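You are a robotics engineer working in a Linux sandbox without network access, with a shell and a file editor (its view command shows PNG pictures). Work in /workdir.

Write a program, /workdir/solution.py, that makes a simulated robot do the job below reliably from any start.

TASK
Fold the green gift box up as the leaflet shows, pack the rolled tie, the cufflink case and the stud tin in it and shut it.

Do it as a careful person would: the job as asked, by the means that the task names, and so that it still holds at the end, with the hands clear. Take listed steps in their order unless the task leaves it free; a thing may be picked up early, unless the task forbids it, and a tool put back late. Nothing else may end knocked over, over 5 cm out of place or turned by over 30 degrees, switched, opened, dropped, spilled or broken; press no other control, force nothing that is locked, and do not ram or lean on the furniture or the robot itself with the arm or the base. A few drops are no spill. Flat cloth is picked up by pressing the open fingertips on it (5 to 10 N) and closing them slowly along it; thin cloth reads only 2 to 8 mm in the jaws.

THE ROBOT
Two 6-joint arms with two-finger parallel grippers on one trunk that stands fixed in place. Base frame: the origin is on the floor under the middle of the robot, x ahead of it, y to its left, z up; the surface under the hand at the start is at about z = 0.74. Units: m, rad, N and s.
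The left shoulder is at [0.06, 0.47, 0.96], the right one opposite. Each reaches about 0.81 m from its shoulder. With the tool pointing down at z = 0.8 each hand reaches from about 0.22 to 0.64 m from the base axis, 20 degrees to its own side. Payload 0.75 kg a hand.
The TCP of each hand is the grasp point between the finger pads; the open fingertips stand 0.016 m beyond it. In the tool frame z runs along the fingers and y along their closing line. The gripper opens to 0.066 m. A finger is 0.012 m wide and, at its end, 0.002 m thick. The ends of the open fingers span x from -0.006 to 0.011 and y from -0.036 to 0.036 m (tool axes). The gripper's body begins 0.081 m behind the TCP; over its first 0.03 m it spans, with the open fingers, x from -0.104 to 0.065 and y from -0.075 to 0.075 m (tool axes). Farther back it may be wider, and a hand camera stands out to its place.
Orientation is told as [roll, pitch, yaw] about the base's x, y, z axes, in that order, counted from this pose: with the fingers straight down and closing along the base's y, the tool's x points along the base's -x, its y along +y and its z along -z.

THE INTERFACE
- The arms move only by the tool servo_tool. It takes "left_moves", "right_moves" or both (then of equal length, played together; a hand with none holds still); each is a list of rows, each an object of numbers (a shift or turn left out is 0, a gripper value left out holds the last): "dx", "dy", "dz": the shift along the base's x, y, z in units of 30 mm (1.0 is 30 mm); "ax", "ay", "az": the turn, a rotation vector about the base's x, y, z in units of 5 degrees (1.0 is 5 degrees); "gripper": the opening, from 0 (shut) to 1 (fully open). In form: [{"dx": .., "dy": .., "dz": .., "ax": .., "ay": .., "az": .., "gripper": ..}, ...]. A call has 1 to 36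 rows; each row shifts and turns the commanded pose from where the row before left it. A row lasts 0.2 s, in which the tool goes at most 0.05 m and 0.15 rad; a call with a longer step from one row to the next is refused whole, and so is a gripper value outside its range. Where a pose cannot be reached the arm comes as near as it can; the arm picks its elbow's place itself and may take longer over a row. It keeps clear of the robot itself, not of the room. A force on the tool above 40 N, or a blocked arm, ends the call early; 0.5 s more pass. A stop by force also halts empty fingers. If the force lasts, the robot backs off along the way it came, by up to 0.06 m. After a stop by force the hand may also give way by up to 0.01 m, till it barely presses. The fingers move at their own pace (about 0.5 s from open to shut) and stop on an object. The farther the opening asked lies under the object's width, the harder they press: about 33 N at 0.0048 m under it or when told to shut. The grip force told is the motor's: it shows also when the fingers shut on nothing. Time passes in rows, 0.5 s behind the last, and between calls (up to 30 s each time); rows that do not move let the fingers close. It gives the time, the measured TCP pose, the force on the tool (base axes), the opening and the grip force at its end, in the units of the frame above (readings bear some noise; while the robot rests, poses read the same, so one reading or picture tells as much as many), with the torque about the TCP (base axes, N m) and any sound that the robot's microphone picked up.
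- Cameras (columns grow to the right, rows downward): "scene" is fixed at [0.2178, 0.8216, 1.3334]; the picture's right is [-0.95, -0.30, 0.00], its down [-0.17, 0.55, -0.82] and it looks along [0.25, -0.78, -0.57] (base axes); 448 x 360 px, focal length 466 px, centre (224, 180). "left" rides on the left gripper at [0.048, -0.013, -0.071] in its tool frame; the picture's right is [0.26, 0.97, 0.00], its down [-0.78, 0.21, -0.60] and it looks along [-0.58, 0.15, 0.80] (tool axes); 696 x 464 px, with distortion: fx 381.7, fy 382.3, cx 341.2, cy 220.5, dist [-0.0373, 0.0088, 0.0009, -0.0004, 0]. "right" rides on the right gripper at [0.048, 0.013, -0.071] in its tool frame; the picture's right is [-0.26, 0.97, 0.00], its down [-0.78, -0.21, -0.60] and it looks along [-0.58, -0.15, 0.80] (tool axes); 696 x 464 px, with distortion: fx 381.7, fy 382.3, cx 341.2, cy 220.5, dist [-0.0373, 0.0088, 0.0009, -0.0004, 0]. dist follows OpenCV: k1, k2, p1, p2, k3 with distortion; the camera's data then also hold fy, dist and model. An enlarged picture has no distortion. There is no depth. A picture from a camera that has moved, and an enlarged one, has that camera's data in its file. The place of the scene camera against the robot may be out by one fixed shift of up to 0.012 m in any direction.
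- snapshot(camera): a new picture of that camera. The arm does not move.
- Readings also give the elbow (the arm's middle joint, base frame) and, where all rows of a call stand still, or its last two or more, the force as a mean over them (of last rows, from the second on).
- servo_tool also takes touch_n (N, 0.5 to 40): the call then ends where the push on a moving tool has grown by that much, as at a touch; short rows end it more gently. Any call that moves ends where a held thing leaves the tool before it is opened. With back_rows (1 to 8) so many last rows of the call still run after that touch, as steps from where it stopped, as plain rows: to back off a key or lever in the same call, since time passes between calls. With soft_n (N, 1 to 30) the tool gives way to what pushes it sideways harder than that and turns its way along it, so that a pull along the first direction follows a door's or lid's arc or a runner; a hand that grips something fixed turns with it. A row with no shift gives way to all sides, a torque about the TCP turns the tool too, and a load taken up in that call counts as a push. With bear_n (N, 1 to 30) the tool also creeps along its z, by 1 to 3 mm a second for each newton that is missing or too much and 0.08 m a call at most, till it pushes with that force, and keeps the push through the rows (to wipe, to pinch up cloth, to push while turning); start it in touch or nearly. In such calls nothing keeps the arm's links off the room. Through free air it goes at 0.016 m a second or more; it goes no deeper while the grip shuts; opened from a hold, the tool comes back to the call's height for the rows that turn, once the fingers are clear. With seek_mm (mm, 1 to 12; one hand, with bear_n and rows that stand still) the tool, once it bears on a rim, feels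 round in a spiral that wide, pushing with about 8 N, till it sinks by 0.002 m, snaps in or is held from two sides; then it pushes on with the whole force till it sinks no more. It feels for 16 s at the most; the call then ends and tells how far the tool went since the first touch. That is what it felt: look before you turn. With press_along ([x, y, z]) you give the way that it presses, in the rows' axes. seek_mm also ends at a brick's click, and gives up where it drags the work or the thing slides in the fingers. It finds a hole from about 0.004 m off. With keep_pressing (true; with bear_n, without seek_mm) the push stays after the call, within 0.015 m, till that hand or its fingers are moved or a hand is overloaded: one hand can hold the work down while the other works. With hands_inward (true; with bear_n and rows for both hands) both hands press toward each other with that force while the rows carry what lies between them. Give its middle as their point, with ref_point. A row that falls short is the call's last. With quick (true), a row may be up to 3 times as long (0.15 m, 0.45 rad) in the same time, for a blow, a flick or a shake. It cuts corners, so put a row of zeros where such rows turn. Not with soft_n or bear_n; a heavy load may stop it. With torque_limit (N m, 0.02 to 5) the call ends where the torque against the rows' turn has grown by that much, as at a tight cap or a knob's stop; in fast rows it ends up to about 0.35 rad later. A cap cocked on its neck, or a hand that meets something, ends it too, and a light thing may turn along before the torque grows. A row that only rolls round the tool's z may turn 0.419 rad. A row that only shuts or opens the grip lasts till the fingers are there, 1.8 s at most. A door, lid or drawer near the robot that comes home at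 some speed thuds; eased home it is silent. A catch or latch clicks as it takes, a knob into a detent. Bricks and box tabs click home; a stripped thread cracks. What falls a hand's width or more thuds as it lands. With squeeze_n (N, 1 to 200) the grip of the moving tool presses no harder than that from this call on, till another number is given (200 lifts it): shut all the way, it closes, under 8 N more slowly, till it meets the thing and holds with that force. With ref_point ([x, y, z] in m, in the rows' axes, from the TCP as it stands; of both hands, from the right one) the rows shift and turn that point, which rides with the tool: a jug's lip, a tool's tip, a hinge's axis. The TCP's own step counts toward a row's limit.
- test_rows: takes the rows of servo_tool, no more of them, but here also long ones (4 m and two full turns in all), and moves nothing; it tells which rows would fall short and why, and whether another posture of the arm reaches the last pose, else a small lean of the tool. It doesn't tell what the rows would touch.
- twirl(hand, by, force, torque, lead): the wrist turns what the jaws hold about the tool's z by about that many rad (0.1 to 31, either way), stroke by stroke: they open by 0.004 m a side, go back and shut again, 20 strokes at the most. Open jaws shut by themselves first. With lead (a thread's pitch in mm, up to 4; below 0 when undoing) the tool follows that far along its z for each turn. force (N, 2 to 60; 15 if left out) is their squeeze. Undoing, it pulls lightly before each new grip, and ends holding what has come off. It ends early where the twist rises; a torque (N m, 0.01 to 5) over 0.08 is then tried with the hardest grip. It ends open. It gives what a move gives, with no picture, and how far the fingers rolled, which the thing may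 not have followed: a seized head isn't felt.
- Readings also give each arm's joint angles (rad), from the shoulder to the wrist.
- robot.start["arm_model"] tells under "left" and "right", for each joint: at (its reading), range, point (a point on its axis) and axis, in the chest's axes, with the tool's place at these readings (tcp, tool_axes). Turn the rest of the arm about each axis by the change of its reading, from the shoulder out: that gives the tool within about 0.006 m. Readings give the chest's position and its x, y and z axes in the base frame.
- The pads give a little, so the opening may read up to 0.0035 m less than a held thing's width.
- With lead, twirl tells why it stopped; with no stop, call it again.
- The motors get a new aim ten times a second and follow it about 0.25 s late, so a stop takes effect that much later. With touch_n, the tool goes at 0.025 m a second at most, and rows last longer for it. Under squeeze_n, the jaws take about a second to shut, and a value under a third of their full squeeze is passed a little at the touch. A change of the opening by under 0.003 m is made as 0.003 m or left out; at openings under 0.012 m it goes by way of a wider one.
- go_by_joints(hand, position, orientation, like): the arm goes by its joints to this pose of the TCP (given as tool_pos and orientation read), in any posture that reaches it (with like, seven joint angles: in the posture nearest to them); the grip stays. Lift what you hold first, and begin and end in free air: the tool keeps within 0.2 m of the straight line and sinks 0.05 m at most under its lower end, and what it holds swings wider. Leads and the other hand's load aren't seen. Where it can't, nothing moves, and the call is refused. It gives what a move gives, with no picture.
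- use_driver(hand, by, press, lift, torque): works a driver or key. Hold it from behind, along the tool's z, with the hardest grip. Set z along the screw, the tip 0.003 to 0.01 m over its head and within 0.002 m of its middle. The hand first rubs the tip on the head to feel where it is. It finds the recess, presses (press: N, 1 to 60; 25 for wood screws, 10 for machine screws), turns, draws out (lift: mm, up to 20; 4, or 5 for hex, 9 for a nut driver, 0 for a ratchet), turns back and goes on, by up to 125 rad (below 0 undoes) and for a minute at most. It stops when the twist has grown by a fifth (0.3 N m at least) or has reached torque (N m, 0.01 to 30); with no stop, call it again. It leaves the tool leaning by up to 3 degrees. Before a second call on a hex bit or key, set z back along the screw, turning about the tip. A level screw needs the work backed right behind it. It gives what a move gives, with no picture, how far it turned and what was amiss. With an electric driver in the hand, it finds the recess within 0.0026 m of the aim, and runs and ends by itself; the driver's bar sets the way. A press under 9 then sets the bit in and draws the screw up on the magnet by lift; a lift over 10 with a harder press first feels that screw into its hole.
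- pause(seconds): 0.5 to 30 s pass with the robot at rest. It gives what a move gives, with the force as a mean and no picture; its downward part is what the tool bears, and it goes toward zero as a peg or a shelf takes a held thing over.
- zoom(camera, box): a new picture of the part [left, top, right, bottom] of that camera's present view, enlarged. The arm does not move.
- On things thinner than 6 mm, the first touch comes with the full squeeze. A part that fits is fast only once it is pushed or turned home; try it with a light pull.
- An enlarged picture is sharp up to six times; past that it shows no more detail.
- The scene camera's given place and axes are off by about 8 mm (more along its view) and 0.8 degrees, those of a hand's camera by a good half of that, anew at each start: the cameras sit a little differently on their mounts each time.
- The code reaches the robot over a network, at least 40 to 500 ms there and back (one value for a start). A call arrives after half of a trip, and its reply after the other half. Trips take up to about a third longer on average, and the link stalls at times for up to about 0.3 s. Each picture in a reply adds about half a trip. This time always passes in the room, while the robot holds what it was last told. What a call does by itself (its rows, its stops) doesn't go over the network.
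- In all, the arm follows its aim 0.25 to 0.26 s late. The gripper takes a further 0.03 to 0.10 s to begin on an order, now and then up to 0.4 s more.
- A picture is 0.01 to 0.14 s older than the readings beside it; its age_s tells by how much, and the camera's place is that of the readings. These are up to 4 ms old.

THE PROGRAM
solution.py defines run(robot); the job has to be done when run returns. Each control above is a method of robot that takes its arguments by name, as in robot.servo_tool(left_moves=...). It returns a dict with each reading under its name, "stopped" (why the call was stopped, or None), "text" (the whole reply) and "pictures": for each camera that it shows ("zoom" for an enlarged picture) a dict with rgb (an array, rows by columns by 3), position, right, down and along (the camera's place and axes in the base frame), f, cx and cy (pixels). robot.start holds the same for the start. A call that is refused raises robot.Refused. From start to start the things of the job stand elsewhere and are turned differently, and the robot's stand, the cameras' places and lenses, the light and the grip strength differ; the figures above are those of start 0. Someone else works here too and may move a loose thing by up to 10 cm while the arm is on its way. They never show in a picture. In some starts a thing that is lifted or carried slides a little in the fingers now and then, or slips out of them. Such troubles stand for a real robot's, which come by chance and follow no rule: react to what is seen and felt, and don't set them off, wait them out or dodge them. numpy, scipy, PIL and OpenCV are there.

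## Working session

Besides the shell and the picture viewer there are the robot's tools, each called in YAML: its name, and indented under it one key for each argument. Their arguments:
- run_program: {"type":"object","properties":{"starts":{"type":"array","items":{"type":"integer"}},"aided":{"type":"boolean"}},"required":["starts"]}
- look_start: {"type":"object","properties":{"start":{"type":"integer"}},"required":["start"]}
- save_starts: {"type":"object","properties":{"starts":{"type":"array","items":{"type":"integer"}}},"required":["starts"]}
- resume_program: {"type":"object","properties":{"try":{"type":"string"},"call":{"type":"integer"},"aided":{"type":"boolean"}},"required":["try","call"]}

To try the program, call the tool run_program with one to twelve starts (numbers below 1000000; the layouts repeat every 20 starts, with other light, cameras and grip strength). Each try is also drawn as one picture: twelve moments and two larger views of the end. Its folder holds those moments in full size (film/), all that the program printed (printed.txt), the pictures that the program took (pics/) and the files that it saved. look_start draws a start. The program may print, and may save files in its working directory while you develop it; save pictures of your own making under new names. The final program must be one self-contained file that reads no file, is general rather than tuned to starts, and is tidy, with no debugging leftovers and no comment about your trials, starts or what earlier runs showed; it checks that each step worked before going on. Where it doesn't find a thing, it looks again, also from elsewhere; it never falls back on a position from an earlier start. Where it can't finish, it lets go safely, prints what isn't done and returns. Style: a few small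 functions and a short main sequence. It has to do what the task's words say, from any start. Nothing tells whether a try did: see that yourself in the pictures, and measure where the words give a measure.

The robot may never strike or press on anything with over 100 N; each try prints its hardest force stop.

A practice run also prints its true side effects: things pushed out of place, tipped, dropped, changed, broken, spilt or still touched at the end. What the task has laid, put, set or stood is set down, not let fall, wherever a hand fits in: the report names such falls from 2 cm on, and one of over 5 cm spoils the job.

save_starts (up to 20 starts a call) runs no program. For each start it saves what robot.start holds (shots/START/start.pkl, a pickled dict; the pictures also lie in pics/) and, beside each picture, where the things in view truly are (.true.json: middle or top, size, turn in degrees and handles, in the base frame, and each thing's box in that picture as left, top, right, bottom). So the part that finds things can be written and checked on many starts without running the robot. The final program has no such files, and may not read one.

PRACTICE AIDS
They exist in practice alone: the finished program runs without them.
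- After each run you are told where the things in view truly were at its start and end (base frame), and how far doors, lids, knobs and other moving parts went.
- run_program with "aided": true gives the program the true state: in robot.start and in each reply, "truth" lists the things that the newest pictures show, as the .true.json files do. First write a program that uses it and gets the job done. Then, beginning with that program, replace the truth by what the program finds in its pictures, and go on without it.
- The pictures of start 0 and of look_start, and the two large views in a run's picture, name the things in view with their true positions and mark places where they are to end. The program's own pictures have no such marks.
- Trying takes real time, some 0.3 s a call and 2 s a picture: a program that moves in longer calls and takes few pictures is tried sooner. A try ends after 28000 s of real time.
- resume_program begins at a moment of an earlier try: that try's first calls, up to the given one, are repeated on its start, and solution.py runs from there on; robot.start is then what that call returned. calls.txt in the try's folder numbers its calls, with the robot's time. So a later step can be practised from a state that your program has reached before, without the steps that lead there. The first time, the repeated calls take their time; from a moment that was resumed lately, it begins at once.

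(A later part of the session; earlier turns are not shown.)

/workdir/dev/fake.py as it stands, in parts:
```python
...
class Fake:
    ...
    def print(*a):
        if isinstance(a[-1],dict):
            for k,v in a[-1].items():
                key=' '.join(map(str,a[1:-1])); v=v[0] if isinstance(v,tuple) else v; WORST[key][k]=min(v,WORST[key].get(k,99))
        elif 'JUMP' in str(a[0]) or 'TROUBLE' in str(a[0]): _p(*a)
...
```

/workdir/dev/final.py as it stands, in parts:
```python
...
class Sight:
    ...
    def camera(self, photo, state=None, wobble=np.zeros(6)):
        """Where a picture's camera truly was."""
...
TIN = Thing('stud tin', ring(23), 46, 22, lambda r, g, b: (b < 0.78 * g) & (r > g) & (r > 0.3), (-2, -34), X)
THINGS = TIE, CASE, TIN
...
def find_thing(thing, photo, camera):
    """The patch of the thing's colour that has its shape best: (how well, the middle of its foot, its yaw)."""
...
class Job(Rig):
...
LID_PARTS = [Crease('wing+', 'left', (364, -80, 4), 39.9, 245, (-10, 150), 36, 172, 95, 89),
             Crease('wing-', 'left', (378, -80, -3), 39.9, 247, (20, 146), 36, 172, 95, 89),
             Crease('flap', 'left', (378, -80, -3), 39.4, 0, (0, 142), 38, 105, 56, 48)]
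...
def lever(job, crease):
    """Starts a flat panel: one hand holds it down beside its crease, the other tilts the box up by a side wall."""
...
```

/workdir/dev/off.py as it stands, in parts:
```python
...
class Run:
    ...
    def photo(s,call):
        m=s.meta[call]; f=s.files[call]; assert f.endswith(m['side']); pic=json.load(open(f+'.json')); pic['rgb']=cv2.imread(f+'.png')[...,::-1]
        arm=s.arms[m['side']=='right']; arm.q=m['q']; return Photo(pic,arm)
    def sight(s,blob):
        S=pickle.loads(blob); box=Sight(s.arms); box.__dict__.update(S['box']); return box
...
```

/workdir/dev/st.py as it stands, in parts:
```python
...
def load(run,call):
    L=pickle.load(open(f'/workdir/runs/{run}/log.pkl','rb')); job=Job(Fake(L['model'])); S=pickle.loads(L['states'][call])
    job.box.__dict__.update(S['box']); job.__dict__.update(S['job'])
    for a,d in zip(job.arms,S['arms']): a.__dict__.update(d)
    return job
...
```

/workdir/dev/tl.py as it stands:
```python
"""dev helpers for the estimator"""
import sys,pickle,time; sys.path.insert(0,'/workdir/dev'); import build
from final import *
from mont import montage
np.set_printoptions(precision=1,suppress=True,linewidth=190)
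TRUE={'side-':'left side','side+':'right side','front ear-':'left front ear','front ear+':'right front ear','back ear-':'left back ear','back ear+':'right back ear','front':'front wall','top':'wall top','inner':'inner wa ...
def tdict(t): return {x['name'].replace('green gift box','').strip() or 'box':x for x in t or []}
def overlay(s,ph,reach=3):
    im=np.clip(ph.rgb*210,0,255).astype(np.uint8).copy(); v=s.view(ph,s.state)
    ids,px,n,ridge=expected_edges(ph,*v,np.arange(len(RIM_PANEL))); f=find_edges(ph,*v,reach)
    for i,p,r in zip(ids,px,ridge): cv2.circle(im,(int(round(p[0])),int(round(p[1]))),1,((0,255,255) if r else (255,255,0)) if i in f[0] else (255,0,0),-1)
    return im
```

```bash
cd /workdir; for s in 24 27; do echo "== $s"; sed 's/  */ /g' runs/073_start$s/out.txt | head -24 | cut -c1-170; done; echo; sed 's/  */ /g' runs/073_start32/fine.txt | sed -n '/ 371\]/,$p;/\[371\]/,$p' | uniq | sed 's/s-=.*//' | cut -c1-150
```

```text
== 24
 calibrated [39] err [1. 2.1 0.7] | [435. 35. 5.] | 
 offsets [ 0.4 -0.1 -0.2 -2. 0.6 -3.4 0.1 0.3 -0. -0.9 -0.4] [ 0.4 0.4 -0.8 -0.7 0.1 -1. 0.1 0. 0. 0.9 -1.5] eye [ 2.9 -0.2 5.3] [ 3. -1.9 6.1]
park rolled tie t=92
 spot rolled tie [43] [ 625.4 -138. ] 0 err [2.4 4. ] z 0.757 tilt 0
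 spot rolled tie [56] [ 518.9 -292.3] 0 err [4.9 3.7] z 0.757 tilt 0
park cufflink case t=135
 spot cufflink case [60] [ 603.9 -231.1] 42 err [2.9 2.9] 0 z 0.753 tilt 0
 spot cufflink case [73] [ 380.9 -288.9] 0 err [2.9 2.1] 0 z 0.753 tilt 0
park stud tin t=175
 spot stud tin [77] [ 439. -215.6] 0 err [4. 2.4] z 0.751 tilt 0
set the stud tin aside: the stud tin was not found
 look 0.91 [116] err [0.9 2.2 0.7] | [435. 35. 5.] | 
 look 0.91 [122] err [1. 2.2 0.7] | [435. 35. 5.] | 
drag (330, 55, 0) t=262
 look 0.87 [136] err [0.3 2.4 0.6] | [344. 52. 7.] | 
drag (330, 55, 0) t=293
 look 0.88 [150] err [1.4 2.1 0.5] | [322. 53. 5.] | 
drag (330, 55, 0) t=322
 look 0.89 [164] err [0.5 1.7 0.1] | [333. 52. 3.] | 
nick side+ t=350
 look 0.89 [183] err [1.2 2.3 0.7] | [330. 49. 3.] s+=4 | 
sweep side+ t=404
 look 0.86 [217] err [0.7 2.4 0.1] | [323. 48. 8.] s+=81 fe+=-17 be+=-17 | 
drag (389, 50, 6) t=490
== 27
 calibrated [39] err [2. 1.7 0.3] | [313. 131. 23.] | 
 offsets [ 0.5 0.2 0.4 -1.5 -1.5 -0.7 0.1 -0.2 -0.1 -0.8 1.4] [ 0.1 0.4 -0.3 -0.6 -0.1 0.3 0.1 -0. 0.1 0.8 0.3] eye [2.6 1.1 7.9] [ 0.7 0.6 -0.4]
park cufflink case t=76
 spot cufflink case [43] [ 371.8 -102.8] 114 err [2.8 0.2] 4 z 0.753 tilt 0
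 spot cufflink case [56] [ 546.3 -290.1] 171 err [ 1.3 -0.1] 2 z 0.753 tilt 0
park stud tin t=113
 spot stud tin [60] [ 293.6 -110.3] 0 err [2.6 1.7] z 0.751 tilt 0
 spot stud tin [73] [ 433.5 -289.5] 0 err [3.5 0.5] z 0.751 tilt 0
park rolled tie t=145
 spot rolled tie [77] [ 212.5 -157.1] 0 err [4.5 1.9] z 0.757 tilt 0
set the rolled tie aside: the fingers met something above the rolled tie
 look 0.87 [89] err [2.2 1.8 0.3] | [313. 131. 23.] | 
park rolled tie t=168
 spot rolled tie [93] [ 212.5 -156.3] 0 err [4.5 2.7] z 0.757 tilt 0
set the rolled tie aside: the fingers met something above the rolled tie
 look 0.87 [105] err [2. 1.7 0.3] | [313. 131. 23.] | 
park rolled tie t=198
 spot rolled tie [109] [ 212.1 -157.1] 0 err [4.1 1.9] z 0.757 tilt 0
set the rolled tie aside: the fingers met something above the rolled tie
 look 0.86 [121] err [2.2 1.9 0.3] | [313. 131. 23.] | 
park rolled tie t=228
 spot rolled tie [125] [ 211.8 -157.4] 0 err [3.8 1.6] z 0.757 tilt 0
set the rolled tie aside: the fingers met something above the rolled tie
 look 0.86 [137] err [2. 1.7 0.3] | [313. 131. 23.] | 

 look 0.91 [371] err [ 4.4 0.9 -0. ] | [373. 29. 3.] 
turn_ear back ear+ t=819
drag (345, 5, 0) t=819
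 372 l [-33.6 25.7 112.9] [ 32.3 26. 112.9] w 65.9 F [ 2.6 -3.3 4.2] | [373. 29. 3.] 
 373 l [-28.3 23. 14.2] [37.6 23. 14.2] w 65.9 F [ 1.7 -3.6 3. ] | [373. 29. 3.] 
 374 l [-28.7 21.8 5.4] [37.2 21.7 5.9] w 65.9 F [-7. 13.1 12. ] | [375. 26. 3.] 
 375 l [-28.6 21.6 5.4] [36.7 22.3 5.7] w 65.3 F [ 4.5 -0.7 19.6] | [375. 26. 3.] 
 376 l [-28.6 21.7 5.5] [36.7 22.5 5.5] w 65.3 F [ 3.4 -1.4 20.8] | [375. 26. 3.] 
 377 l [-31.7 21.3 5.5] [33.9 21.3 5.8] w 65.6 F [ 4.8 13.7 23.7] | [346. 2. 1.] 
 378 l [-29.3 22. 6.1] [36.6 21.4 7.1] w 65.9 F [-2.6 3.6 -2.3] | [345. -1. 1.] 
 379 l [-28.6 22.9 93. ] [37.3 22.5 92.8] w 65.9 F [-1.3 0.5 -6.3] | [345. -1. 1.] 
 380 l [-28.4 22.7 93.4] [37.5 22.3 93.3] w 65.9 F [-0.1 -0.1 -6.2] | [345. -1. 1.] 
 381 l [-28. 22.4 94. ] [37.9 22. 93.9] w 65.9 F [-0.8 -0.7 -6.5] | [345. -1. 1.] 
 382 r [ 5. -44.7 272. ] [-32.5 8.5 282.5] w 65.9 F [11.9 16. 7.7] | [345. -1. 1.] 
 383 l [-27.6 21.5 95.3] [38.3 21.1 95.4] w 65.9 F [ 1.3 -2.2 -5.4] | [345. -1. 1.] 
 385 r [ 4.6 -45.1 271.7] [-32.9 8.1 282. ] w 65.9 F [11.3 15.5 4.9] | [345. -1. 1.] 
 look 0.87 [386] err [ 4.3 1.3 -0.2] | [345. -1. 1.] 
 387 l [-48. -74.3 8.1] [ 17.4 -66.4 8. ] w 65.9 F [ 6.9 -18.2 -0.6] | [349. -65. 2.] 
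 .. call 387 left stopped in row 16 (left hand): the force on the tool passed its limit at 40 N (the reading
turn the back ear+ in: stopped in row 16 (left hand): the force on the tool passed its limit at 40 N (the readings are from after the stop); the comma
 388 l [-48.3 -74.4 7.9] [ 17.2 -66.6 7.9] w 65.9 F [ 5.4 -13.6 -1.2] | [349. -64. 2.] 
 389 r [ 1.4 17.8 272.1] [-35.1 71.6 282.4] w 65.9 F [0.8 2.8 1.6] | [349. -64. 2.] 
 390 l [-47. -69.1 37.2] [ 18.4 -61. 37. ] w 65.9 F [ 7.2 -17.5 -6.2] | [349. -63. 2.] 
 391 l [-47.5 -67.5 36.8] [ 17.9 -59.4 36.6] w 65.9 F [ 7.1 -14.6 -5.6] | [349. -63. 2.] 
 392 l [-58.8 -44.6 21.4] [ 6.8 -39. 18.4] w 65.9 F [ 4.2 -8.4 -4.9] | [345. -55. 2.] 
 393 l [-55.5 -43.7 25.3] [ 10.1 -38. 22.6] w 65.9 F [ 8.3 -18.9 -6.2] | [345. -55. 2.] 
 394 r [-27.7 -77.9 304.6] [-89. -53.7 305.6] w 65.9 F [ 8.4 10.7 4.1] | [345. -55. 2.] 
 395 l [-55.4 -43.2 25.8] [ 10.2 -37.5 23.1] w 65.9 F [ 6.2 -15. -5.4] | [345. -55. 2.] 
 397 r [-28.2 -79. 304.3] [-89.5 -54.9 305.2] w 65.9 F [ 8.1 11.3 5.3] | [345. -55. 2.] 
 look 0.84 [398] err [ 4.5 1.3 -0.4] | [345. -55. 2.] 
turn_ear back ear+ t=865
drag (345, 5, 0) t=865
 399 r [ 35.3 -133. 114. ] [ -30.6 -131.9 115.2] w 65.9 F [1.4 3. 3.7] | [345. -55. 2.] 
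 400 r [ 46.5 -118.7 39.3] [ -19.3 -117.6 36. ] w 65.9 F [ 1.2 -1. 30. ] | [345. -55. 2.] 
 401 r [ 46.1 -119.3 37.9] [ -19.6 -117.9 34.5] w 65.9 F [-3.4 -3.2 0.9] | [345. -54. 2.] 
 .. call 401 right stopped in row 6 (right hand): the force on the tool passed its limit at 40 N (the reading
bring the box into place: stopped in row 6 (right hand): the force on the tool passed its limit at 40 N (the readings are from after the stop) (hand o
 402 l [-51.8 -28.7 9.1] [ 13.7 -22.3 6. ] w 65.9 F [-4.6 9.2 0.5] | [345. -54. 2.] 
 403 r [ 46.4 -119.2 38.2] [ -19.4 -117.8 34.8] w 65.9 F [-1.9 -1.9 0.5] | [345. -54. 2.] 
 404 l [-56.5 -10.1 23. ] [ 8.8 -2.9 17.5] w 65.9 F [ 5.8 -11.7 -0.2] | [345. -54. 2.] 
 .. call 404 left stopped in row 9 (left hand): the arm was blocked (hand on the other arm); the commanded p
turn the back ear+ in: stopped in row 9 (left hand): the arm was blocked (hand on the other arm); the commanded pose is now the measured one
 405 l [-56.5 -9.6 22.2] [ 8.8 -2.4 16.7] w 65.9 F [ 4.5 -10.3 -0.1] | [345. -54. 2.] 
 406 r [ 51. -118.2 47.9] [ -14.8 -115.8 43.7] w 65.9 F [-1.3 -1.3 1.4] | [345. -54. 2.] 
 407 l [-62.9 9.3 45.8] [ 2. 17.5 37.7] w 65.9 F [ 2. -2.9 0.5] | [345. -54. 2.] 
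 .. call 407 left stopped in row 8 (left hand): the arm was blocked (hand on the other arm); the commanded p
The job is not finished: stopped in row 8 (left hand): the arm was blocked (hand on the other arm); the commanded pose is now the measured one
 408 l [-63. 8.5 45.4] [ 1.9 16.7 37.2] w 65.9 F [ 2.1 -0.5 1. ] | [345. -54. 2.] 
 409 r [ 54.6 -115.8 57.3] [ -11. -112.7 52.3] w 65.9 F [-0.8 -1.1 1.1] | [345. -54. 2.] 
 410 l [-66.5 24.5 69.1] [-2.1 34.6 59.4] w 65.9 F [ -3.2 10.6 -26. ] | [345. -54. 2.] 
 411 r [ 57.7 -114.3 112.9] [ -7.8 -109.9 107.3] w 65.9 F [-3. -3.5 -5.7] | [345. -54. 2.] 
END t=898 calls 411 wall 748 from 03:49:57 cpu 53 [345. -54. 2.] 
```

```bash
cd /workdir; head -c 500 runs/073_start32/calls.txt; echo; grep -nE '^ *(37[6-9]|38[0-7])\b' runs/073_start32/calls.txt | cut -c1-420; cat dev/st.py | head -30
```

```text
1 7.8 s servo_tool
2 10.8 s servo_tool
3 11.8 s servo_tool
4 12.0 s snapshot
5 18.0 s servo_tool
6 19.0 s servo_tool
7 19.3 s snapshot
8 27.5 s servo_tool
9 28.7 s servo_tool
10 29.7 s servo_tool
11 30.0 s snapshot
12 33.8 s servo_tool
13 34.8 s servo_tool
14 35.0 s snapshot
15 38.0 s servo_tool
16 39.0 s servo_tool
17 39.2 s snapshot
18 43.0 s servo_tool
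19 44.0 s servo_tool
20 44.3 s snapshot
21 47.1 s servo_tool
22 50.3 s servo_tool
23 51.3 s servo_tool
24 51.6 s snapshot
25 56.6 s servo_tool
376:376 832.0 s servo_tool
377:377 835.1 s servo_tool
378:378 836.9 s servo_tool
379:379 839.5 s servo_tool
380:380 840.5 s servo_tool
381:381 841.5 s servo_tool
382:382 843.6 s servo_tool
383:383 844.6 s servo_tool
384:384 844.8 s snapshot
385:385 846.0 s servo_tool
386:386 846.4 s snapshot
387:387 850.9 s servo_tool
"""load a Job from a run's saved state, with a kinematic play that prints joint angles"""
import sys,pickle; sys.path.insert(0,'/workdir/dev'); import build, final
from final import *
import __main__
for n in ('Thing','Crease'): 
    if hasattr(final,n): setattr(__main__,n,getattr(final,n))
np.set_printoptions(precision=1,suppress=True,linewidth=190)
class Fake:
    class Refused(Exception): pass
    def __init__(s,start): s.start=start
def load(run,call):
    L=pickle.load(open(f'/workdir/runs/{run}/log.pkl','rb')); job=Job(Fake(L['model'])); S=pickle.loads(L['states'][call])
    job.box.__dict__.update(S['box']); job.__dict__.update(S['job'])
    for a,d in zip(job.arms,S['arms']): a.__dict__.update(d)
    return job
def play(job,arm,joints,grips,loads=None,**k):
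    arm.q=arm.goal=arm.aim=np.array(joints[-1]); arm.grip=grips[-1]; arm.load=np.zeros(6) if loads is None else loads[-1]; arm.width=arm.grip
    print(arm.side[0],len(joints),np.degrees(joints[-1]).round())
Job.play=play; Job.look=lambda job:None
```

```bash
cd /workdir/dev; cat > t15.py <<'E'
from off import *
r=Run('073_start24'); calls=[c for c in r.files if 77<=c<=110]; print(calls)
box=r.sight(r.log['states'][77]); ims=[]
for c in calls[:4]:
    p=r.photo(c); cam=box.camera(p); print(c,[(t.name,np.round(find_thing(t,p,cam)[0],2)) for t in THINGS])
    m=TIN.colour(*np.moveaxis(p.rgb,2,0)); im=np.clip(p.rgb*210,0,255).astype(np.uint8).copy(); im2=im.copy(); im2[m]=(255,0,255); ims.append(np.hstack([im,im2]))
cv2.imwrite('/tmp/a.png',np.vstack(ims[1:3])[...,::-1])
E
python3 t15.py
```

```text
[77, 90, 93, 96, 99, 102, 105, 108]
77 [('rolled tie', np.float64(0.72)), ('cufflink case', np.float64(0.48)), ('stud tin', np.float64(0.93))]
90 [('rolled tie', np.float64(0.9)), ('cufflink case', np.float64(0.87)), ('stud tin', np.float64(0.21))]
93 [('rolled tie', np.float64(0.77)), ('cufflink case', np.float64(0.88)), ('stud tin', np.float64(0.84))]
96 [('rolled tie', np.float64(0.9)), ('cufflink case', np.float64(0.86)), ('stud tin', np.float64(0.2))]
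```

View /tmp/a.png

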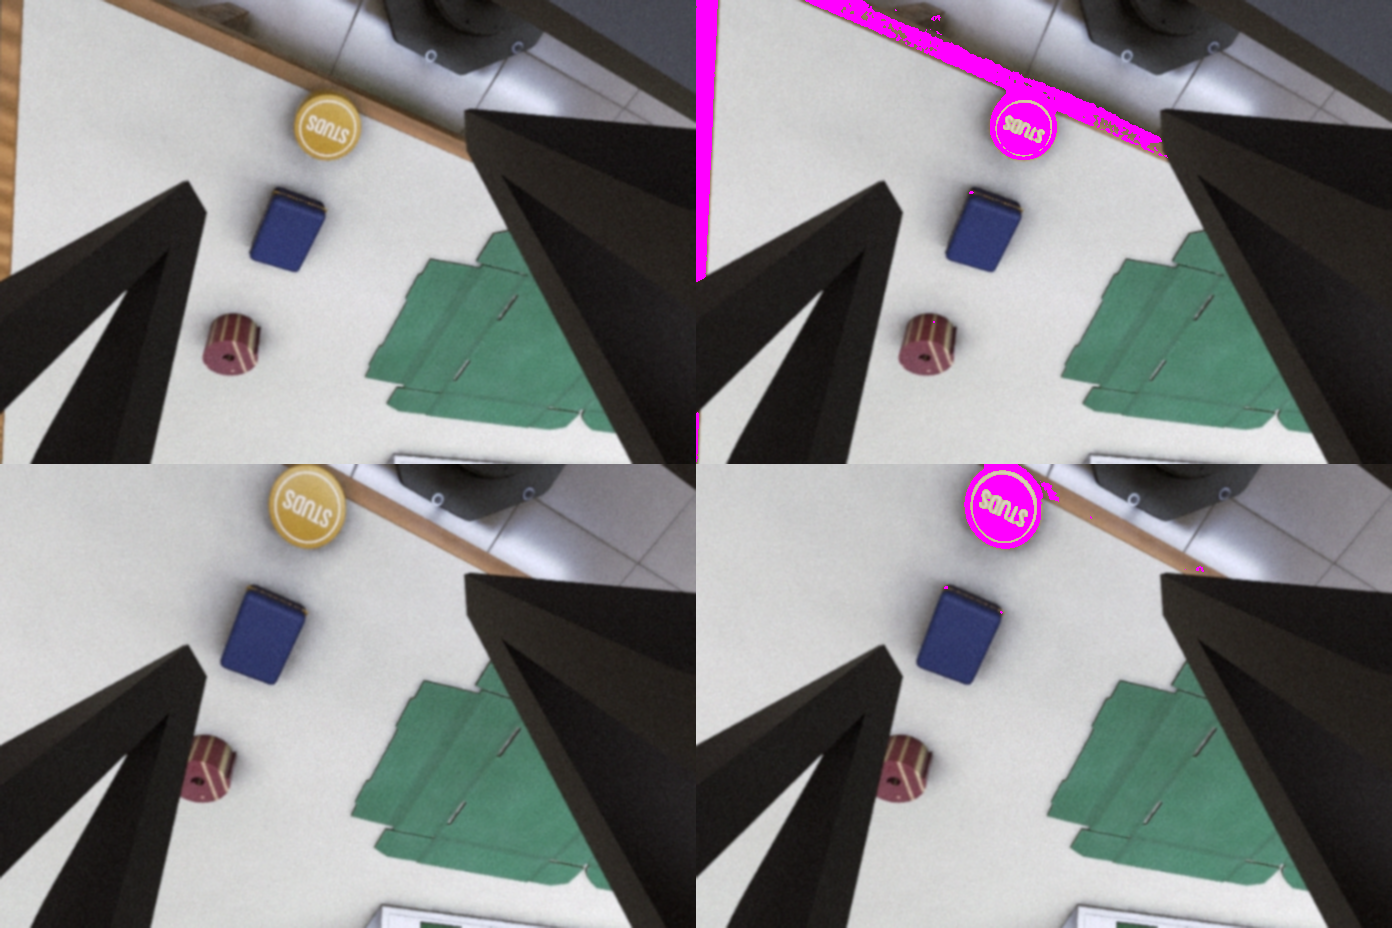

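```bash
cd /workdir; f(){ sed 's/  */ /g' runs/$1/fine.txt | awk -v a=$2 -v b=$3 '$1>=a && $1<=b && $2=="r"' | sed 's/s-=.*be+=[0-9]*//' | cut -c1-150; echo; }; f 073_start25 357 380; f 073_start26 346 368;  f 073_start31 452 474; f 072_start22 359 378
```

```text
 357 r [ -9.7 -192.3 114.6] [ -9.6 -126.4 116.8] w 66.0 F [1.5 2.1 3.3] | [351. 7. 2.]  w-=1
 358 r [ -3.4 -197.6 8.6] [ -3.8 -131.6 10.8] w 66.0 F [0.1 2.7 4.1] | [351. 7. 2.]  w-=1
 365 r [ 0.8 -194.1 -0.1] [ -1. -128.7 2.5] w 65.5 F [-4.8 -4.7 8. ] | [351. 7. 2.]  w-=1
 366 r [ 1.3 -193.6 -0.4] [ -0.6 -128.1 2.4] w 65.6 F [ 9.6 8.9 10.3] | [351. 7. 2.]  w-=1
 367 r [ 1.2 -193.8 -0.5] [ -0.7 -128.1 2.4] w 65.8 F [ 8.7 7.7 10.6] | [351. 7. 2.]  w-=1
 368 r [ -0.9 -183.2 -0.2] [ -2.5 -117.2 2.8] w 66.0 F [ -6.7 -18.1 12.9] | [351. 7. 2.]  w-=1
 369 r [ -0.1 -175.7 36.4] [ -2. -109.9 39.7] w 66.0 F [-2.2 -9.3 -5.1] | [351. 8. 2.]  F=11 T=11 I=10 w-=1
 370 r [ -1.4 -198.5 8.8] [ -4. -132.6 11. ] w 66.0 F [-0.2 0.3 3.7] | [351. 8. 2.]  w-=1
 371 r [ 3.8 -192.7 -0.1] [ 2.4 -127.2 2.5] w 65.6 F [-8.4 -8.8 7.6] | [351. 8. 2.]  w-=1
 372 r [ 3.1 -193.1 -0.1] [ 2.3 -127.1 2.3] w 66.0 F [10.7 6.5 11.3] | [351. 8. 2.]  w-=1
 373 r [ 2.5 -193.3 -0.2] [ 2. -127.3 2.4] w 66.0 F [ 4.1 2.6 12.4] | [351. 8. 2.]  w-=1
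 374 r [ 1.5 -183.3 -0.4] [ 0.9 -117.4 2.6] w 66.0 F [ -6.1 -17.7 12.6] | [351. 8. 2.]  w-=1
 375 r [ -2.1 -140.8 75.9] [ -3.8 -74.9 80.5] w 66.0 F [-0.7 -2.7 -6. ] | [351. 8. 2.]  w-=1
 376 r [ 1.1 -73. 91.2] [ -0.2 -9.2 107.8] w 66.0 F [-6.5 -9.4 0.7] | [351. 9. 2.]  w-=1
 377 r [ 2.2 -178. 74.5] [ 1.5 -121.5 108.8] w 66.0 F [ 9.2 5.2 -4.9] | [351. 9. 2.]  w-=1
 378 r [ 3.1 -178. 98.6] [ 2.6 -121.6 132.7] w 66.0 F [-1.5 -0.1 -6.9] | [351. 9. 2.]  w-=1

 346 r [ -2.4 -189.4 116.2] [ -2.7 -123.4 118.3] w 66.0 F [-0. 1.3 3.9] | [335. -6. -1.]  w-=1
 347 r [ 6.3 -193.5 7.7] [ 4.6 -127.5 10.1] w 66.0 F [1.9 2.1 4.3] | [335. -6. -1.]  w-=1
 354 r [ 9.4 -189.6 -0.6] [ 7. -123.8 1.9] w 65.9 F [-4.3 -7.5 5.5] | [335. -6. -1.]  w-=1
 355 r [ 9.8 -188.5 -0.9] [ 6.9 -123. 1.9] w 65.7 F [ 6.5 5.7 12.3] | [335. -6. -1.]  w-=1
 356 r [ 9.9 -188.5 -0.9] [ 7. -123. 2.] w 65.7 F [ 6. 3.5 16.3] | [335. -6. -1.]  w-=1
 357 r [ 9.1 -178.5 -1. ] [ 7.1 -112.6 1.9] w 66.0 F [ -8.2 -20.2 12.5] | [335. -6. -1.]  w-=1
 358 r [ 9.7 -170.3 35.6] [ 7. -104.5 39.1] w 66.0 F [-1.1 -7.2 -5.9] | [335. -5. -1.]  F=12 T=11 I=10 w-=1
 359 r [ 9.1 -193.5 8.8] [ 6.2 -127.6 11. ] w 66.0 F [1.1 1.7 3.7] | [335. -5. -1.]  w-=1
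 360 r [ 3.8 -185.3 -1.1] [ 3.3 -119.4 2.5] w 66.0 F [-5.8 -8.4 8. ] | [335. -5. -1.]  w-=1
 361 r [ 3.8 -185.4 -1.1] [ 3.3 -119.5 2.7] w 66.0 F [ 6.6 5. 16.3] | [335. -5. -1.]  w-=1
 362 r [ 3.8 -185.4 -1.1] [ 3.3 -119.5 2.7] w 66.0 F [ 7.4 5.4 16.6] | [335. -5. -1.]  w-=1
 363 r [ 3.9 -178.4 -1.3] [ 4.3 -112.6 2.6] w 66.0 F [ -4.5 -22.5 12.8] | [335. -5. -1.]  w-=1
 364 r [ 1. -138.5 74.3] [ 1.1 -72.7 79.8] w 66.0 F [ 0.1 -2.2 -7.2] | [335. -4. 0.]  F=34 T=26 I=11 w-=1
 365 r [ 2.7 -68.3 91.5] [ 3.8 -4.7 109. ] w 66.0 F [ -4.5 -10. 3.7] | [335. -4. 0.]  F=83 T=22 I=8 w-=1
 366 r [ 1.2 -170.3 74.4] [ 2.7 -114.4 109.5] w 66.0 F [ 8.1 7.2 -5. ] | [335. -4. 0.]  F=40 T=11 I=1 w-=1
 367 r [ 2.7 -170.4 99.6] [ 4.1 -114.7 134.9] w 66.0 F [-0.1 0.9 -7.4] | [335. -4. 0.]  F=40 T=11 I=1 w-=1

 452 r [ -6.5 -195.8 114.8] [ -5.9 -129.7 117.2] w 66.1 F [1.9 2. 4.8] | [342. 6. 0.]  w-=1
 453 r [ -1.6 -198.5 9.5] [ -2.2 -132.4 11.9] w 66.1 F [1.7 3.3 3.5] | [342. 6. 0.]  w-=1
 460 r [ 1.9 -195.8 -0.1] [ 0.4 -130.8 2.6] w 65.1 F [-10.5 -10.8 11.4] | [342. 6. 0.]  w-=1
 461 r [ 1.8 -196.6 -0.1] [ 0.5 -130.5 2.4] w 66.1 F [ 1.7 3.3 13.2] | [342. 6. 0.]  w-=1
 462 r [ 1.6 -196.3 -0.3] [ 0.4 -130.5 2.4] w 65.8 F [ 4.8 5.7 20.1] | [342. 6. 0.]  w-=1
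 463 r [ 2.1 -185.4 -0.1] [ 1.1 -119.4 3.3] w 66.1 F [ -8.6 -19.7 16.3] | [342. 6. 0.]  w-=1
 464 r [ 0. -178.7 34.4] [ -0.4 -112.7 37.9] w 66.1 F [ -1.3 -10. -5.1] | [342. 7. 1.]  F=10 T=11 I=10 w-=1
 465 r [ -0.2 -198.8 7.4] [ -0.7 -132.8 9.8] w 66.1 F [2.1 2.6 3.4] | [342. 7. 1.]  w-=1
 466 r [ -1.8 -197.6 0.1] [ -2.4 -132.9 2.3] w 64.8 F [ -9.3 -14.3 13.9] | [342. 7. 1.]  w-=1
 467 r [ -1.7 -198.2 0.1] [ -2.4 -132.8 2.2] w 65.5 F [ 7.4 2.1 16.2] | [342. 7. 1.]  w-=1
 468 r [ -1.9 -198.3 0.1] [ -2.4 -132.9 2.2] w 65.5 F [ 5.7 -0.6 16.1] | [342. 7. 1.]  w-=1
 469 r [ -2.4 -185.4 -0.3] [ -2.3 -119.4 3. ] w 66.1 F [ -8.1 -18.7 8.7] | [342. 7. 1.]  w-=1
 470 r [ -1.4 -148.5 75.4] [ -2.2 -82.5 79.4] w 66.1 F [ 0.2 -5.5 -4.4] | [342. 7. 1.]  F=39 T=13 I=11 w-=1
 471 r [ 1.1 -78.6 89.9] [ 0.6 -14.4 105.9] w 66.1 F [ -7.3 -12.7 1.1] | [342. 7. 1.]  F=89 T=7 I=6 w-=1
 472 r [ -1.3 -181.1 72.8] [ -1.6 -124.6 107.1] w 66.1 F [ 9.1 7.2 -4.4] | [342. 7. 1.]  F=43 T=1 I=1 w-=1
 473 r [ -0.1 -182. 100.2] [ 0.3 -125.3 134.2] w 66.1 F [-0.9 -1.4 -7.3] | [342. 7. 1.]  F=43 T=1 I=1 w-=1

 359 r [ -3.7 -194. 113.8] [ -3.7 -128. 116.2] w 66.0 F [2.7 2.5 3.6] | [338. 7. 0.]  w-=1
 360 r [ 4.7 -197.7 9.2] [ 4. -131.7 11.5] w 66.0 F [0.6 1.4 4.1] | [338. 7. 0.]  w-=1
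 361 r [ 5.3 -196.2 0. ] [ 3.8 -130.9 2.5] w 65.4 F [ -7.6 -11.8 13.4] | [338. 9. 0.]  w-=1
 362 r [ 5.5 -197.4 0. ] [ 3.9 -131.7 2.5] w 65.7 F [-1. -2.5 9.2] | [338. 10. 0.]  w-=1
 368 r [ 5.6 -197.3 0. ] [ 4.1 -131.7 2.5] w 65.7 F [-0.8 -0.6 8. ] | [338. 10. 0.]  w-=1
 369 r [ 3. -184.4 -0.3] [ 1.8 -118.5 2.8] w 66.0 F [ -9.7 -18.5 14.8] | [338. 10. 0.]  w-=1
 370 r [ 0.3 -176. 35.5] [ -0. -110.1 39.2] w 66.0 F [-3.9 -9.1 -5.5] | [339. 10. 1.]  F=11 T=11 I=10 w-=1
 371 r [ 1.5 -198.8 22. ] [ 1.1 -132.9 24.8] w 66.0 F [1.9 2.7 3.7] | [339. 10. 1.]  w-=1
 372 r [ -2.5 -200. 0.7] [ -2.5 -135.2 2.2] w 64.8 F [ -9.8 -14.1 17.7] | [339. 10. 1.]  w-=1
 373 r [ -1.1 -183.6 -0.6] [ -1. -117.6 2.4] w 66.0 F [ -6. -15.2 9.4] | [339. 10. 1.]  w-=1
 374 r [ 0.4 -147.1 76.3] [ -0.3 -81.3 80.4] w 66.0 F [-0.9 -4. -7.1] | [339. 10. 1.]  F=40 T=11 I=10 w-=1
 375 r [ 4.5 -77. 90.2] [ 4.1 -13. 106.3] w 66.0 F [ -5.9 -10.9 1.5] | [339. 10. 1.]  F=89 T=7 I=6 w-=1
 376 r [ 2. -179. 76.1] [ 2.4 -122.6 110.3] w 66.0 F [ 8.3 6.4 -3.9] | [339. 10. 1.]  F=42 T=1 I=1 w-=1
 377 r [ 3.5 -180.5 98.4] [ 3.9 -123.9 132.4] w 66.0 F [-1.3 -0.5 -6.6] | [339. 10. 1.]  F=42 T=1 I=1 w-=1
```

```bash
cd /workdir; sed 's/  */ /g' runs/073_start26/fine.txt | awk '$1>=598 && $1<=612 || /\[598\]|\[618\]|reach|thud/' | sed 's/s-=.*I=[0-9]*//' | cut -c1-150; echo; sed 's/  */ /g' runs/073_start31/fine.txt | awk '($1>=124 && $1<=137 || $1>=192 && $1<=204) && $2=="l"' | cut -c1-150
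```

```text
 look 0.88 [598] err [ 2. 3.7 -0.1] | [381. -74. -4.]  w-=93 w+=96 | T~80 I~99
 599 r [-76.2 47.9 113.3] [-115.1 48. 113.4] w 38.9 F [0.8 1.7 5.1] | [381. -74. -4.]  w-=93 w+=96
 600 r [-69.8 50. 28.5] [-108.7 50.2 28.3] w 38.9 F [-4. -6.6 5.6] | [381. -74. -4.]  w-=93 w+=96
 601 l [-29.7 298.2 114.4] [-12. 298.4 114.4] w 17.7 F [0.2 1. 3.2] | [381. -74. -4.]  w-=93 w+=96
 602 l [-19. 297.8 15. ] [-19. 297.8 15. ] w 0.0 F [-7.1 3.4 4.1] | [381. -74. -4.]  w-=93 w+=96
 603 l [-18.4 296.5 6.6] [-18.4 296.5 6.6] w 0.0 F [-13.5 6.4 15.2] | [381. -74. -4.]  w-=93 w+=96
 604 l [-18.3 296.5 6.5] [-18.3 296.5 6.5] w 0.0 F [ 5.2 -3.2 21.5] | [381. -74. -4.]  w-=93 w+=96
 605 l [-18.3 296.8 6.3] [-18.3 296.8 6.3] w 0.0 F [10.2 -5.7 30.6] | [381. -74. -4.]  w-=93 w+=96
 606 l [-18.4 296.7 6.4] [-18.4 296.7 6.4] w 0.0 F [ 6.8 -2.3 24.8] | [381. -74. -4.]  w-=93 w+=96
 607 r [-88.7 51.3 27.7] [-90.8 51.4 27.7] w 2.1 F [-1.1 -3.3 7. ] | [383. -74. -4.]  w-=93 w+=96
 608 r [-92. 49.6 154.2] [-94.1 49.6 154.3] w 2.1 F [-3.7 -9. -0.6] | [387. -14. -4.]  B=-2 L=2 w-=93 w+=96 fl=38 tilt 38
bend the flap panel: a pose is out of reach
 609 r [-82.3 113.5 158.4] [-100.4 113.7 158.4] w 18.1 F [-1.8 -5.3 0.4] | [382. -76. -4.]  L=-1 w-=93 w+=96 fl=1 tilt 1 heard: thud
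 .. call 609 right heard: thud
 610 l [-19.9 298.8 7. ] [-19.9 298.8 7. ] w 0.0 F [-1.5 1.4 -3.1] | [382. -76. -4.]  L=-1 w-=93 w+=96 fl=1 tilt 1
 611 l [-23. 299.5 113.1] [-23. 299.5 113.1] w 0.0 F [-1.7 0.2 -7.9] | [382. -76. -4.]  w-=93 w+=96 fl=8
 612 r [-84.3 108.3 127.8] [-102.4 108.6 128.1] w 18.1 F [ 3.9 11.6 -2.8] | [382. -76. -4.]  w-=93 w+=96 fl=8
 look 0.87 [618] err [2.2 3.7 0.2] | [382. -76. -4.]  w-=93 w+=96 fl=8 | T~80 I~99

 125 l [123.1 67.1 173.1] [ 84.3 120.3 178.4] w 66.1 F [-8.5 8.1 -1.2] | [332. 57. 0.] 
 126 l [138.8 55.1 107.2] [ 73.3 55.7 116. ] w 66.1 F [-12.9 13.3 -0.2] | [332. 57. 0.] 
 127 l [143. 55.7 6.7] [77.1 56.1 12.4] w 66.1 F [ 4. -3.7 5. ] | [332. 57. 0.] 
 128 l [141.4 56.4 0.1] [77.2 56. 6.1] w 64.4 F [-16.5 16.6 17.4] | [332. 57. 0.] 
 129 l [139.9 55.3 0.3] [74.1 54.6 6.6] w 66.1 F [17.3 -7.8 6.6] | [324. 56. 0.] 
 130 l [139.4 55. 1.9] [85.2 55.1 2.8] w 54.2 F [15.6 -8.1 12.4] | [314. 56. 0.] s+=2
 131 l [139.4 54.9 1.7] [85.2 55. 2.7] w 54.2 F [-8.6 11.4 22.2] | [314. 56. 0.] s+=2
 132 l [93.9 54.9 3.5] [93.6 54.9 3.4] w 0.3 F [ 2.3 -5.9 8.9] | [318. 55. 0.] 
 133 l [93.5 56. 2.8] [93.5 56. 2.8] w 0.0 F [-12.6 10.2 11.2] | [331. 53. 0.] 
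 134 l [143.7 55.7 8. ] [77.8 56.8 3.9] w 66.1 F [-4.2 3.9 -4.6] | [322. 54. 1.] 
 135 l [138. 51.4 32.8] [72.1 52.2 28.6] w 66.1 F [-1.7 2.4 -5.9] | [322. 54. 1.] 
 136 l [136.9 48.2 115. ] [ 70.9 49.9 111.3] w 66.1 F [-2.3 1.2 -6.5] | [322. 54. 1.] 
 137 l [ 70.1 135.5 261.1] [116.4 182.5 259.5] w 66.1 F [11.8 -9.9 3.1] | [322. 54. 1.] 
 192 l [123.5 66.4 171.7] [ 88.3 122. 178.1] w 66.1 F [-10.8 11.2 -1.6] | [325. 51. 3.] 
 193 l [138.7 54.4 105.5] [ 73.2 54.8 114.2] w 66.1 F [-12.5 14.1 -0.8] | [325. 51. 3.] 
 194 l [141.6 57.4 8.5] [75.7 58. 14.2] w 66.1 F [ 4.1 -3.6 4.1] | [325. 51. 3.] 
 195 l [140.1 57. -0. ] [76.4 56.8 5.9] w 64.0 F [-11.3 13.1 18.9] | [325. 51. 3.] 
 196 l [139.7 55.7 0.1] [73.9 54.7 6.1] w 66.1 F [16.3 -7.2 5.4] | [318. 50. 3.] 
 197 l [139.5 55.7 2.1] [82.5 55.8 2.8] w 57.0 F [14. -8.9 13.6] | [308. 48. 3.] s+=3
 198 l [139.5 55.6 2.2] [82.5 55.7 2.9] w 57.0 F [-6.3 11. 22.7] | [308. 48. 3.] s+=2
 199 l [112.7 54.9 12.6] [87.4 55.3 3.4] w 26.9 F [ 2.9 -3.9 7.2] | [307. 48. 3.] s+=4
 200 l [90.7 56.6 3. ] [90.7 56.6 3. ] w 0.0 F [-13.4 10.2 12.6] | [324. 45. 3.] s+=4
 201 l [145.1 55.9 7.6] [79.2 57.2 3.2] w 66.1 F [ 0.2 -0.9 -3.1] | [312. 46. 4.] s+=4
 202 l [140.8 52.2 33.8] [74.8 54. 29.7] w 66.1 F [ 2.7 -3.4 -4.9] | [312. 46. 4.] s+=4
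 203 l [140.7 48.4 114.1] [ 74.7 50.4 110.5] w 66.1 F [-1.2 2.6 -6.3] | [312. 46. 4.] s+=4
 204 l [ 78.5 131. 257.5] [124.7 178.2 256.2] w 66.1 F [ 6.2 -6.3 -0.9] | [312. 46. 4.] s+=4
```

```bash
cd /workdir; f(){ sed 's/  */ /g' runs/$1/fine.txt | awk -v a=$2 -v b=$3 '$1>=a && $1<=b && $2=="r"' | sed 's/| .*be+=[0-9]*//; s/\] \[[^]]*\] w/] w/' | cut -c1-120; echo; }; f 073_start24 482 490; f 073_start28 473 486; f 073_start30 458 467;  f 073_start25 477 486; cd dev; cat > /tmp/r.py <<'E'
import sys; sys.path.insert(0,'/workdir/dev')
from st import *
job=load('073_start26',598); print(np.degrees(job.right.range.T))
def play(job,arm,joints,grips,loads=None,**k):
    arm.q=arm.goal=arm.aim=np.array(joints[-1]); arm.grip=grips[-1]; arm.load=np.zeros(6) if loads is None else loads[-1]; arm.width=arm.grip
    if arm.side=='right': print(np.degrees(joints[::max(1,len(joints)//5)]).round(), np.degrees(joints[-1]).round())
Job.play=play
for a in job.arms: a.force=0
try: lever(job,LID_PARTS[2])
except Trouble as e: print(e)
E
python3 /tmp/r.py | tail -32
```

```text
 482 r [ 1.3 -81.1 10.8] w 9.0 F [1.4 0.6 0.2]  F=90 T=71 I=109 w-=1
 483 r [ 1.3 -81. 10.8] w 9.0 F [ 2.3 -0.3 -0.1]  F=90 T=72 I=109 w-=1
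 484 r [ 1.2 -80.9 10.9] w 9.0 F [ 0.9 0.4 -0.6]  F=90 T=72 I=108 w-=1
 485 r [ -0.4 -81.1 2.5] w 9.0 F [ 4.3 5.1 25.3]  F=90 T=80 I=100 w-=1 heard: click, click
 486 r [ 0.2 -98.7 2.9] w 27.9 F [-2.3 -9.3 30.5]  F=90 T=80 I=99 w-=1
 489 r [ -0.6 -100.3 3.1] w 30.1 F [ 7.1 9.3 -2. ]  F=90 T=80 I=99 w-=1
 490 r [ 1.9 -99.5 108.8] w 30.1 F [-1.4 -0.9 -6.9]  F=90 T=80 I=99 w-=1

 473 r [ 0.2 -83.4 14.7] w 9.3 F [-5.4 -6.8 -2.2]  F=90 T=71 I=108 B=2 w-=1 tilt 2
 474 r [ 0.4 -83.3 14.8] w 9.6 F [-4.5 -6.4 -2.2]  F=90 T=71 I=108 B=2 w-=1 tilt 2
 475 r [ -2.1 -84.1 2.9] w 9.3 F [ 5.6 8.2 19.3]  F=90 T=77 I=103 w-=1
 476 r [ -1.6 -102.5 3.4] w 28.1 F [-0.7 -5.9 29.7]  F=90 T=77 I=103 w-=1
 477 r [ -2.1 -104.7 3.9] w 30.4 F [ 2.5 5.2 -4. ]  F=90 T=77 I=103 w-=1
 478 r [ 1. -101.3 107.5] w 30.2 F [ 0.5 0.4 -5.5]  F=90 T=76 I=102 w-=1
 479 r [ -0.4 -78.9 113. ] w 0.0 F [ 9.9 12.7 -3.2]  F=90 T=76 I=102 w-=1
 480 r [ -1.4 -81.5 62.4] w 0.0 F [1.1 1.9 4.4]  F=90 T=76 I=102 w-=1
 481 r [ 1.9 -79. 51.6] w 0.0 F [ -8.1 -11.2 8.4]  F=90 T=78 I=101 w-=1
 482 r [ 1.9 -80.1 51.2] w 0.0 F [ 4. 5.8 19.9]  F=90 T=79 I=100 w-=1 heard: click, click
 483 r [ 2. -80.1 51.1] w 0.0 F [ 1.6 3. 29. ]  F=89 T=80 I=99 w-=1
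 486 r [ 4.5 -80.1 52.1] w 0.0 F [ 2.3 3.8 -2.9]  F=90 T=81 I=98 w-=1

 458 r [ -2.2 -101. 3.8] w 30.7 F [ 8.9 11.6 -3.4]  F=90 T=80 I=99 w-=1
 459 r [ -4. -99.3 111. ] w 30.2 F [-1.7 -1.6 -6.5]  F=90 T=80 I=100 w-=1
 460 r [ 0.9 -74. 115.4] w 0.0 F [ 1. 0.3 -4.5]  F=90 T=80 I=100 w-=1
 461 r [ 1.9 -78.6 60.1] w 0.0 F [2.4 3.2 3.8]  F=90 T=80 I=100 w-=1
 462 r [ 1.2 -75. 51.6] w 0.0 F [ -8.9 -14.1 8.7]  F=90 T=81 I=98 w-=1 heard: click, click
 463 r [ 1.2 -75.7 51.3] w 0.0 F [ 5.7 6.2 20.1]  F=90 T=83 I=96 w-=1
 464 r [ 1.3 -75.9 50.8] w 0.0 F [ 8.6 10.6 26.9]  F=89 T=89 I=91 w-=1
 467 r [ 2.3 -71.1 52.4] w 0.0 F [-1.4 -3.4 -3.7]  F=89 T=95 I=84 w-=1

 477 r [ -7.6 -90.3 1.3] w 29.6 F [ 8. 8.2 -3.1]  F=90 T=78 I=100 w-=1
 478 r [ -9.9 -90.6 110.9] w 29.6 F [-0.4 -0.7 -5.6]  F=90 T=78 I=100 w-=1
 479 r [-11.5 -80.3 112.9] w 0.0 F [ 7.6 8.8 -2.9]  F=90 T=78 I=100 w-=1
 480 r [-10.4 -77.5 62.2] w 0.0 F [2. 2.2 4.1]  F=90 T=78 I=100 w-=1
 481 r [-12.6 -78.3 51.4] w 0.0 F [-3.2 -1.5 11. ]  F=90 T=81 I=98 w-=1 heard: click, click
 482 r [-12.7 -78.4 51.1] w 0.0 F [ 2.7 2. 20.2]  F=90 T=83 I=96 w-=1
 483 r [-12.8 -78.4 50.9] w 0.0 F [ 3. 4. 27.1]  F=89 T=84 I=95 w-=1
 486 r [-11.6 -74.5 53.6] w 0.0 F [-3.3 -4.6 -3.6]  F=89 T=91 I=88 w-=1

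[[-175. -104.    2. -175. -105. -175.]
 [ 175.   70.  178.  175.  126.  175.]]
[[ 49.   6.  82.  -1.  90. -36.]
 [ 51.   9.  87.   4.  79. -39.]
 [ 52.  12.  91.  10.  68. -42.]
 [ 54.  15.  95.  15.  56. -44.]
 [ 55.  18.  99.  21.  45. -47.]
 [ 57.  21. 103.  26.  34. -50.]] [ 57.  22. 104.  28.  30. -51.]
[[ 57.  24. 105.  30.  28. -53.]
 [ 57.  25. 106.  33.  26. -56.]
 [ 57.  27. 106.  36.  24. -60.]
 [ 57.  29. 106.  39.  23. -63.]
 [ 57.  31. 106.  43.  21. -67.]
 [ 57.  33. 106.  47.  20. -72.]] [ 57.  33. 106.  47.  20. -72.]
[[ 57.  33. 106.  47.  20. -72.]
 [ 57.  33. 106.  47.  20. -72.]
 [ 57.  33. 106.  47.  20. -72.]
 [ 57.  33. 106.  47.  20. -72.]] [ 57.  33. 106.  47.  20. -72.]
[[ 57.  33. 105.  39.  22. -63.]
 [ 59.  31.  99.  18.  31. -41.]
 [ 61.  32.  90.   8.  43. -31.]
 [ 62.  34.  80.   3.  56. -25.]
 [ 64.  39.  67.  -1.  70. -21.]
 [ 65.  47.  48.  -3.  86. -19.]] [ 66.  64.  12.  -5. 109. -18.]
a pose is out of reach
```

```bash
cd /workdir; cat > solution.py <<'E'
def run(robot):
    def go(**k):
        r = robot.servo_tool(**k)
        print('STOPPED', r['stopped'], '| POS', r['right_tool_pos'], r['left_tool_pos'], '|', [l for l in r['text'].split('\n') if not l.startswith(('left_', 'right_', 'chest', 'time'))], sorted(set(r) - set(robot.start)))
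    go(right_moves=[dict(dx=-1, dy=-1)] * 4)
    print(robot.test_rows(right_moves=[dict(dz=-1)] * 8)['text'][:700])
    go(right_moves=[dict(dz=-1)] * 8 + [dict(dx=0.5)] * 6)
    go(right_moves=[dict(dz=0)] * 2)
    go(right_moves=[dict(dz=1)] * 3)
    go(right_moves=[dict(dx=1.5)] * 14 + [dict(dx=-1)] * 4)
    go(right_moves=[dict(dx=-1)] * 3)
E
```

```text
(no output)
```

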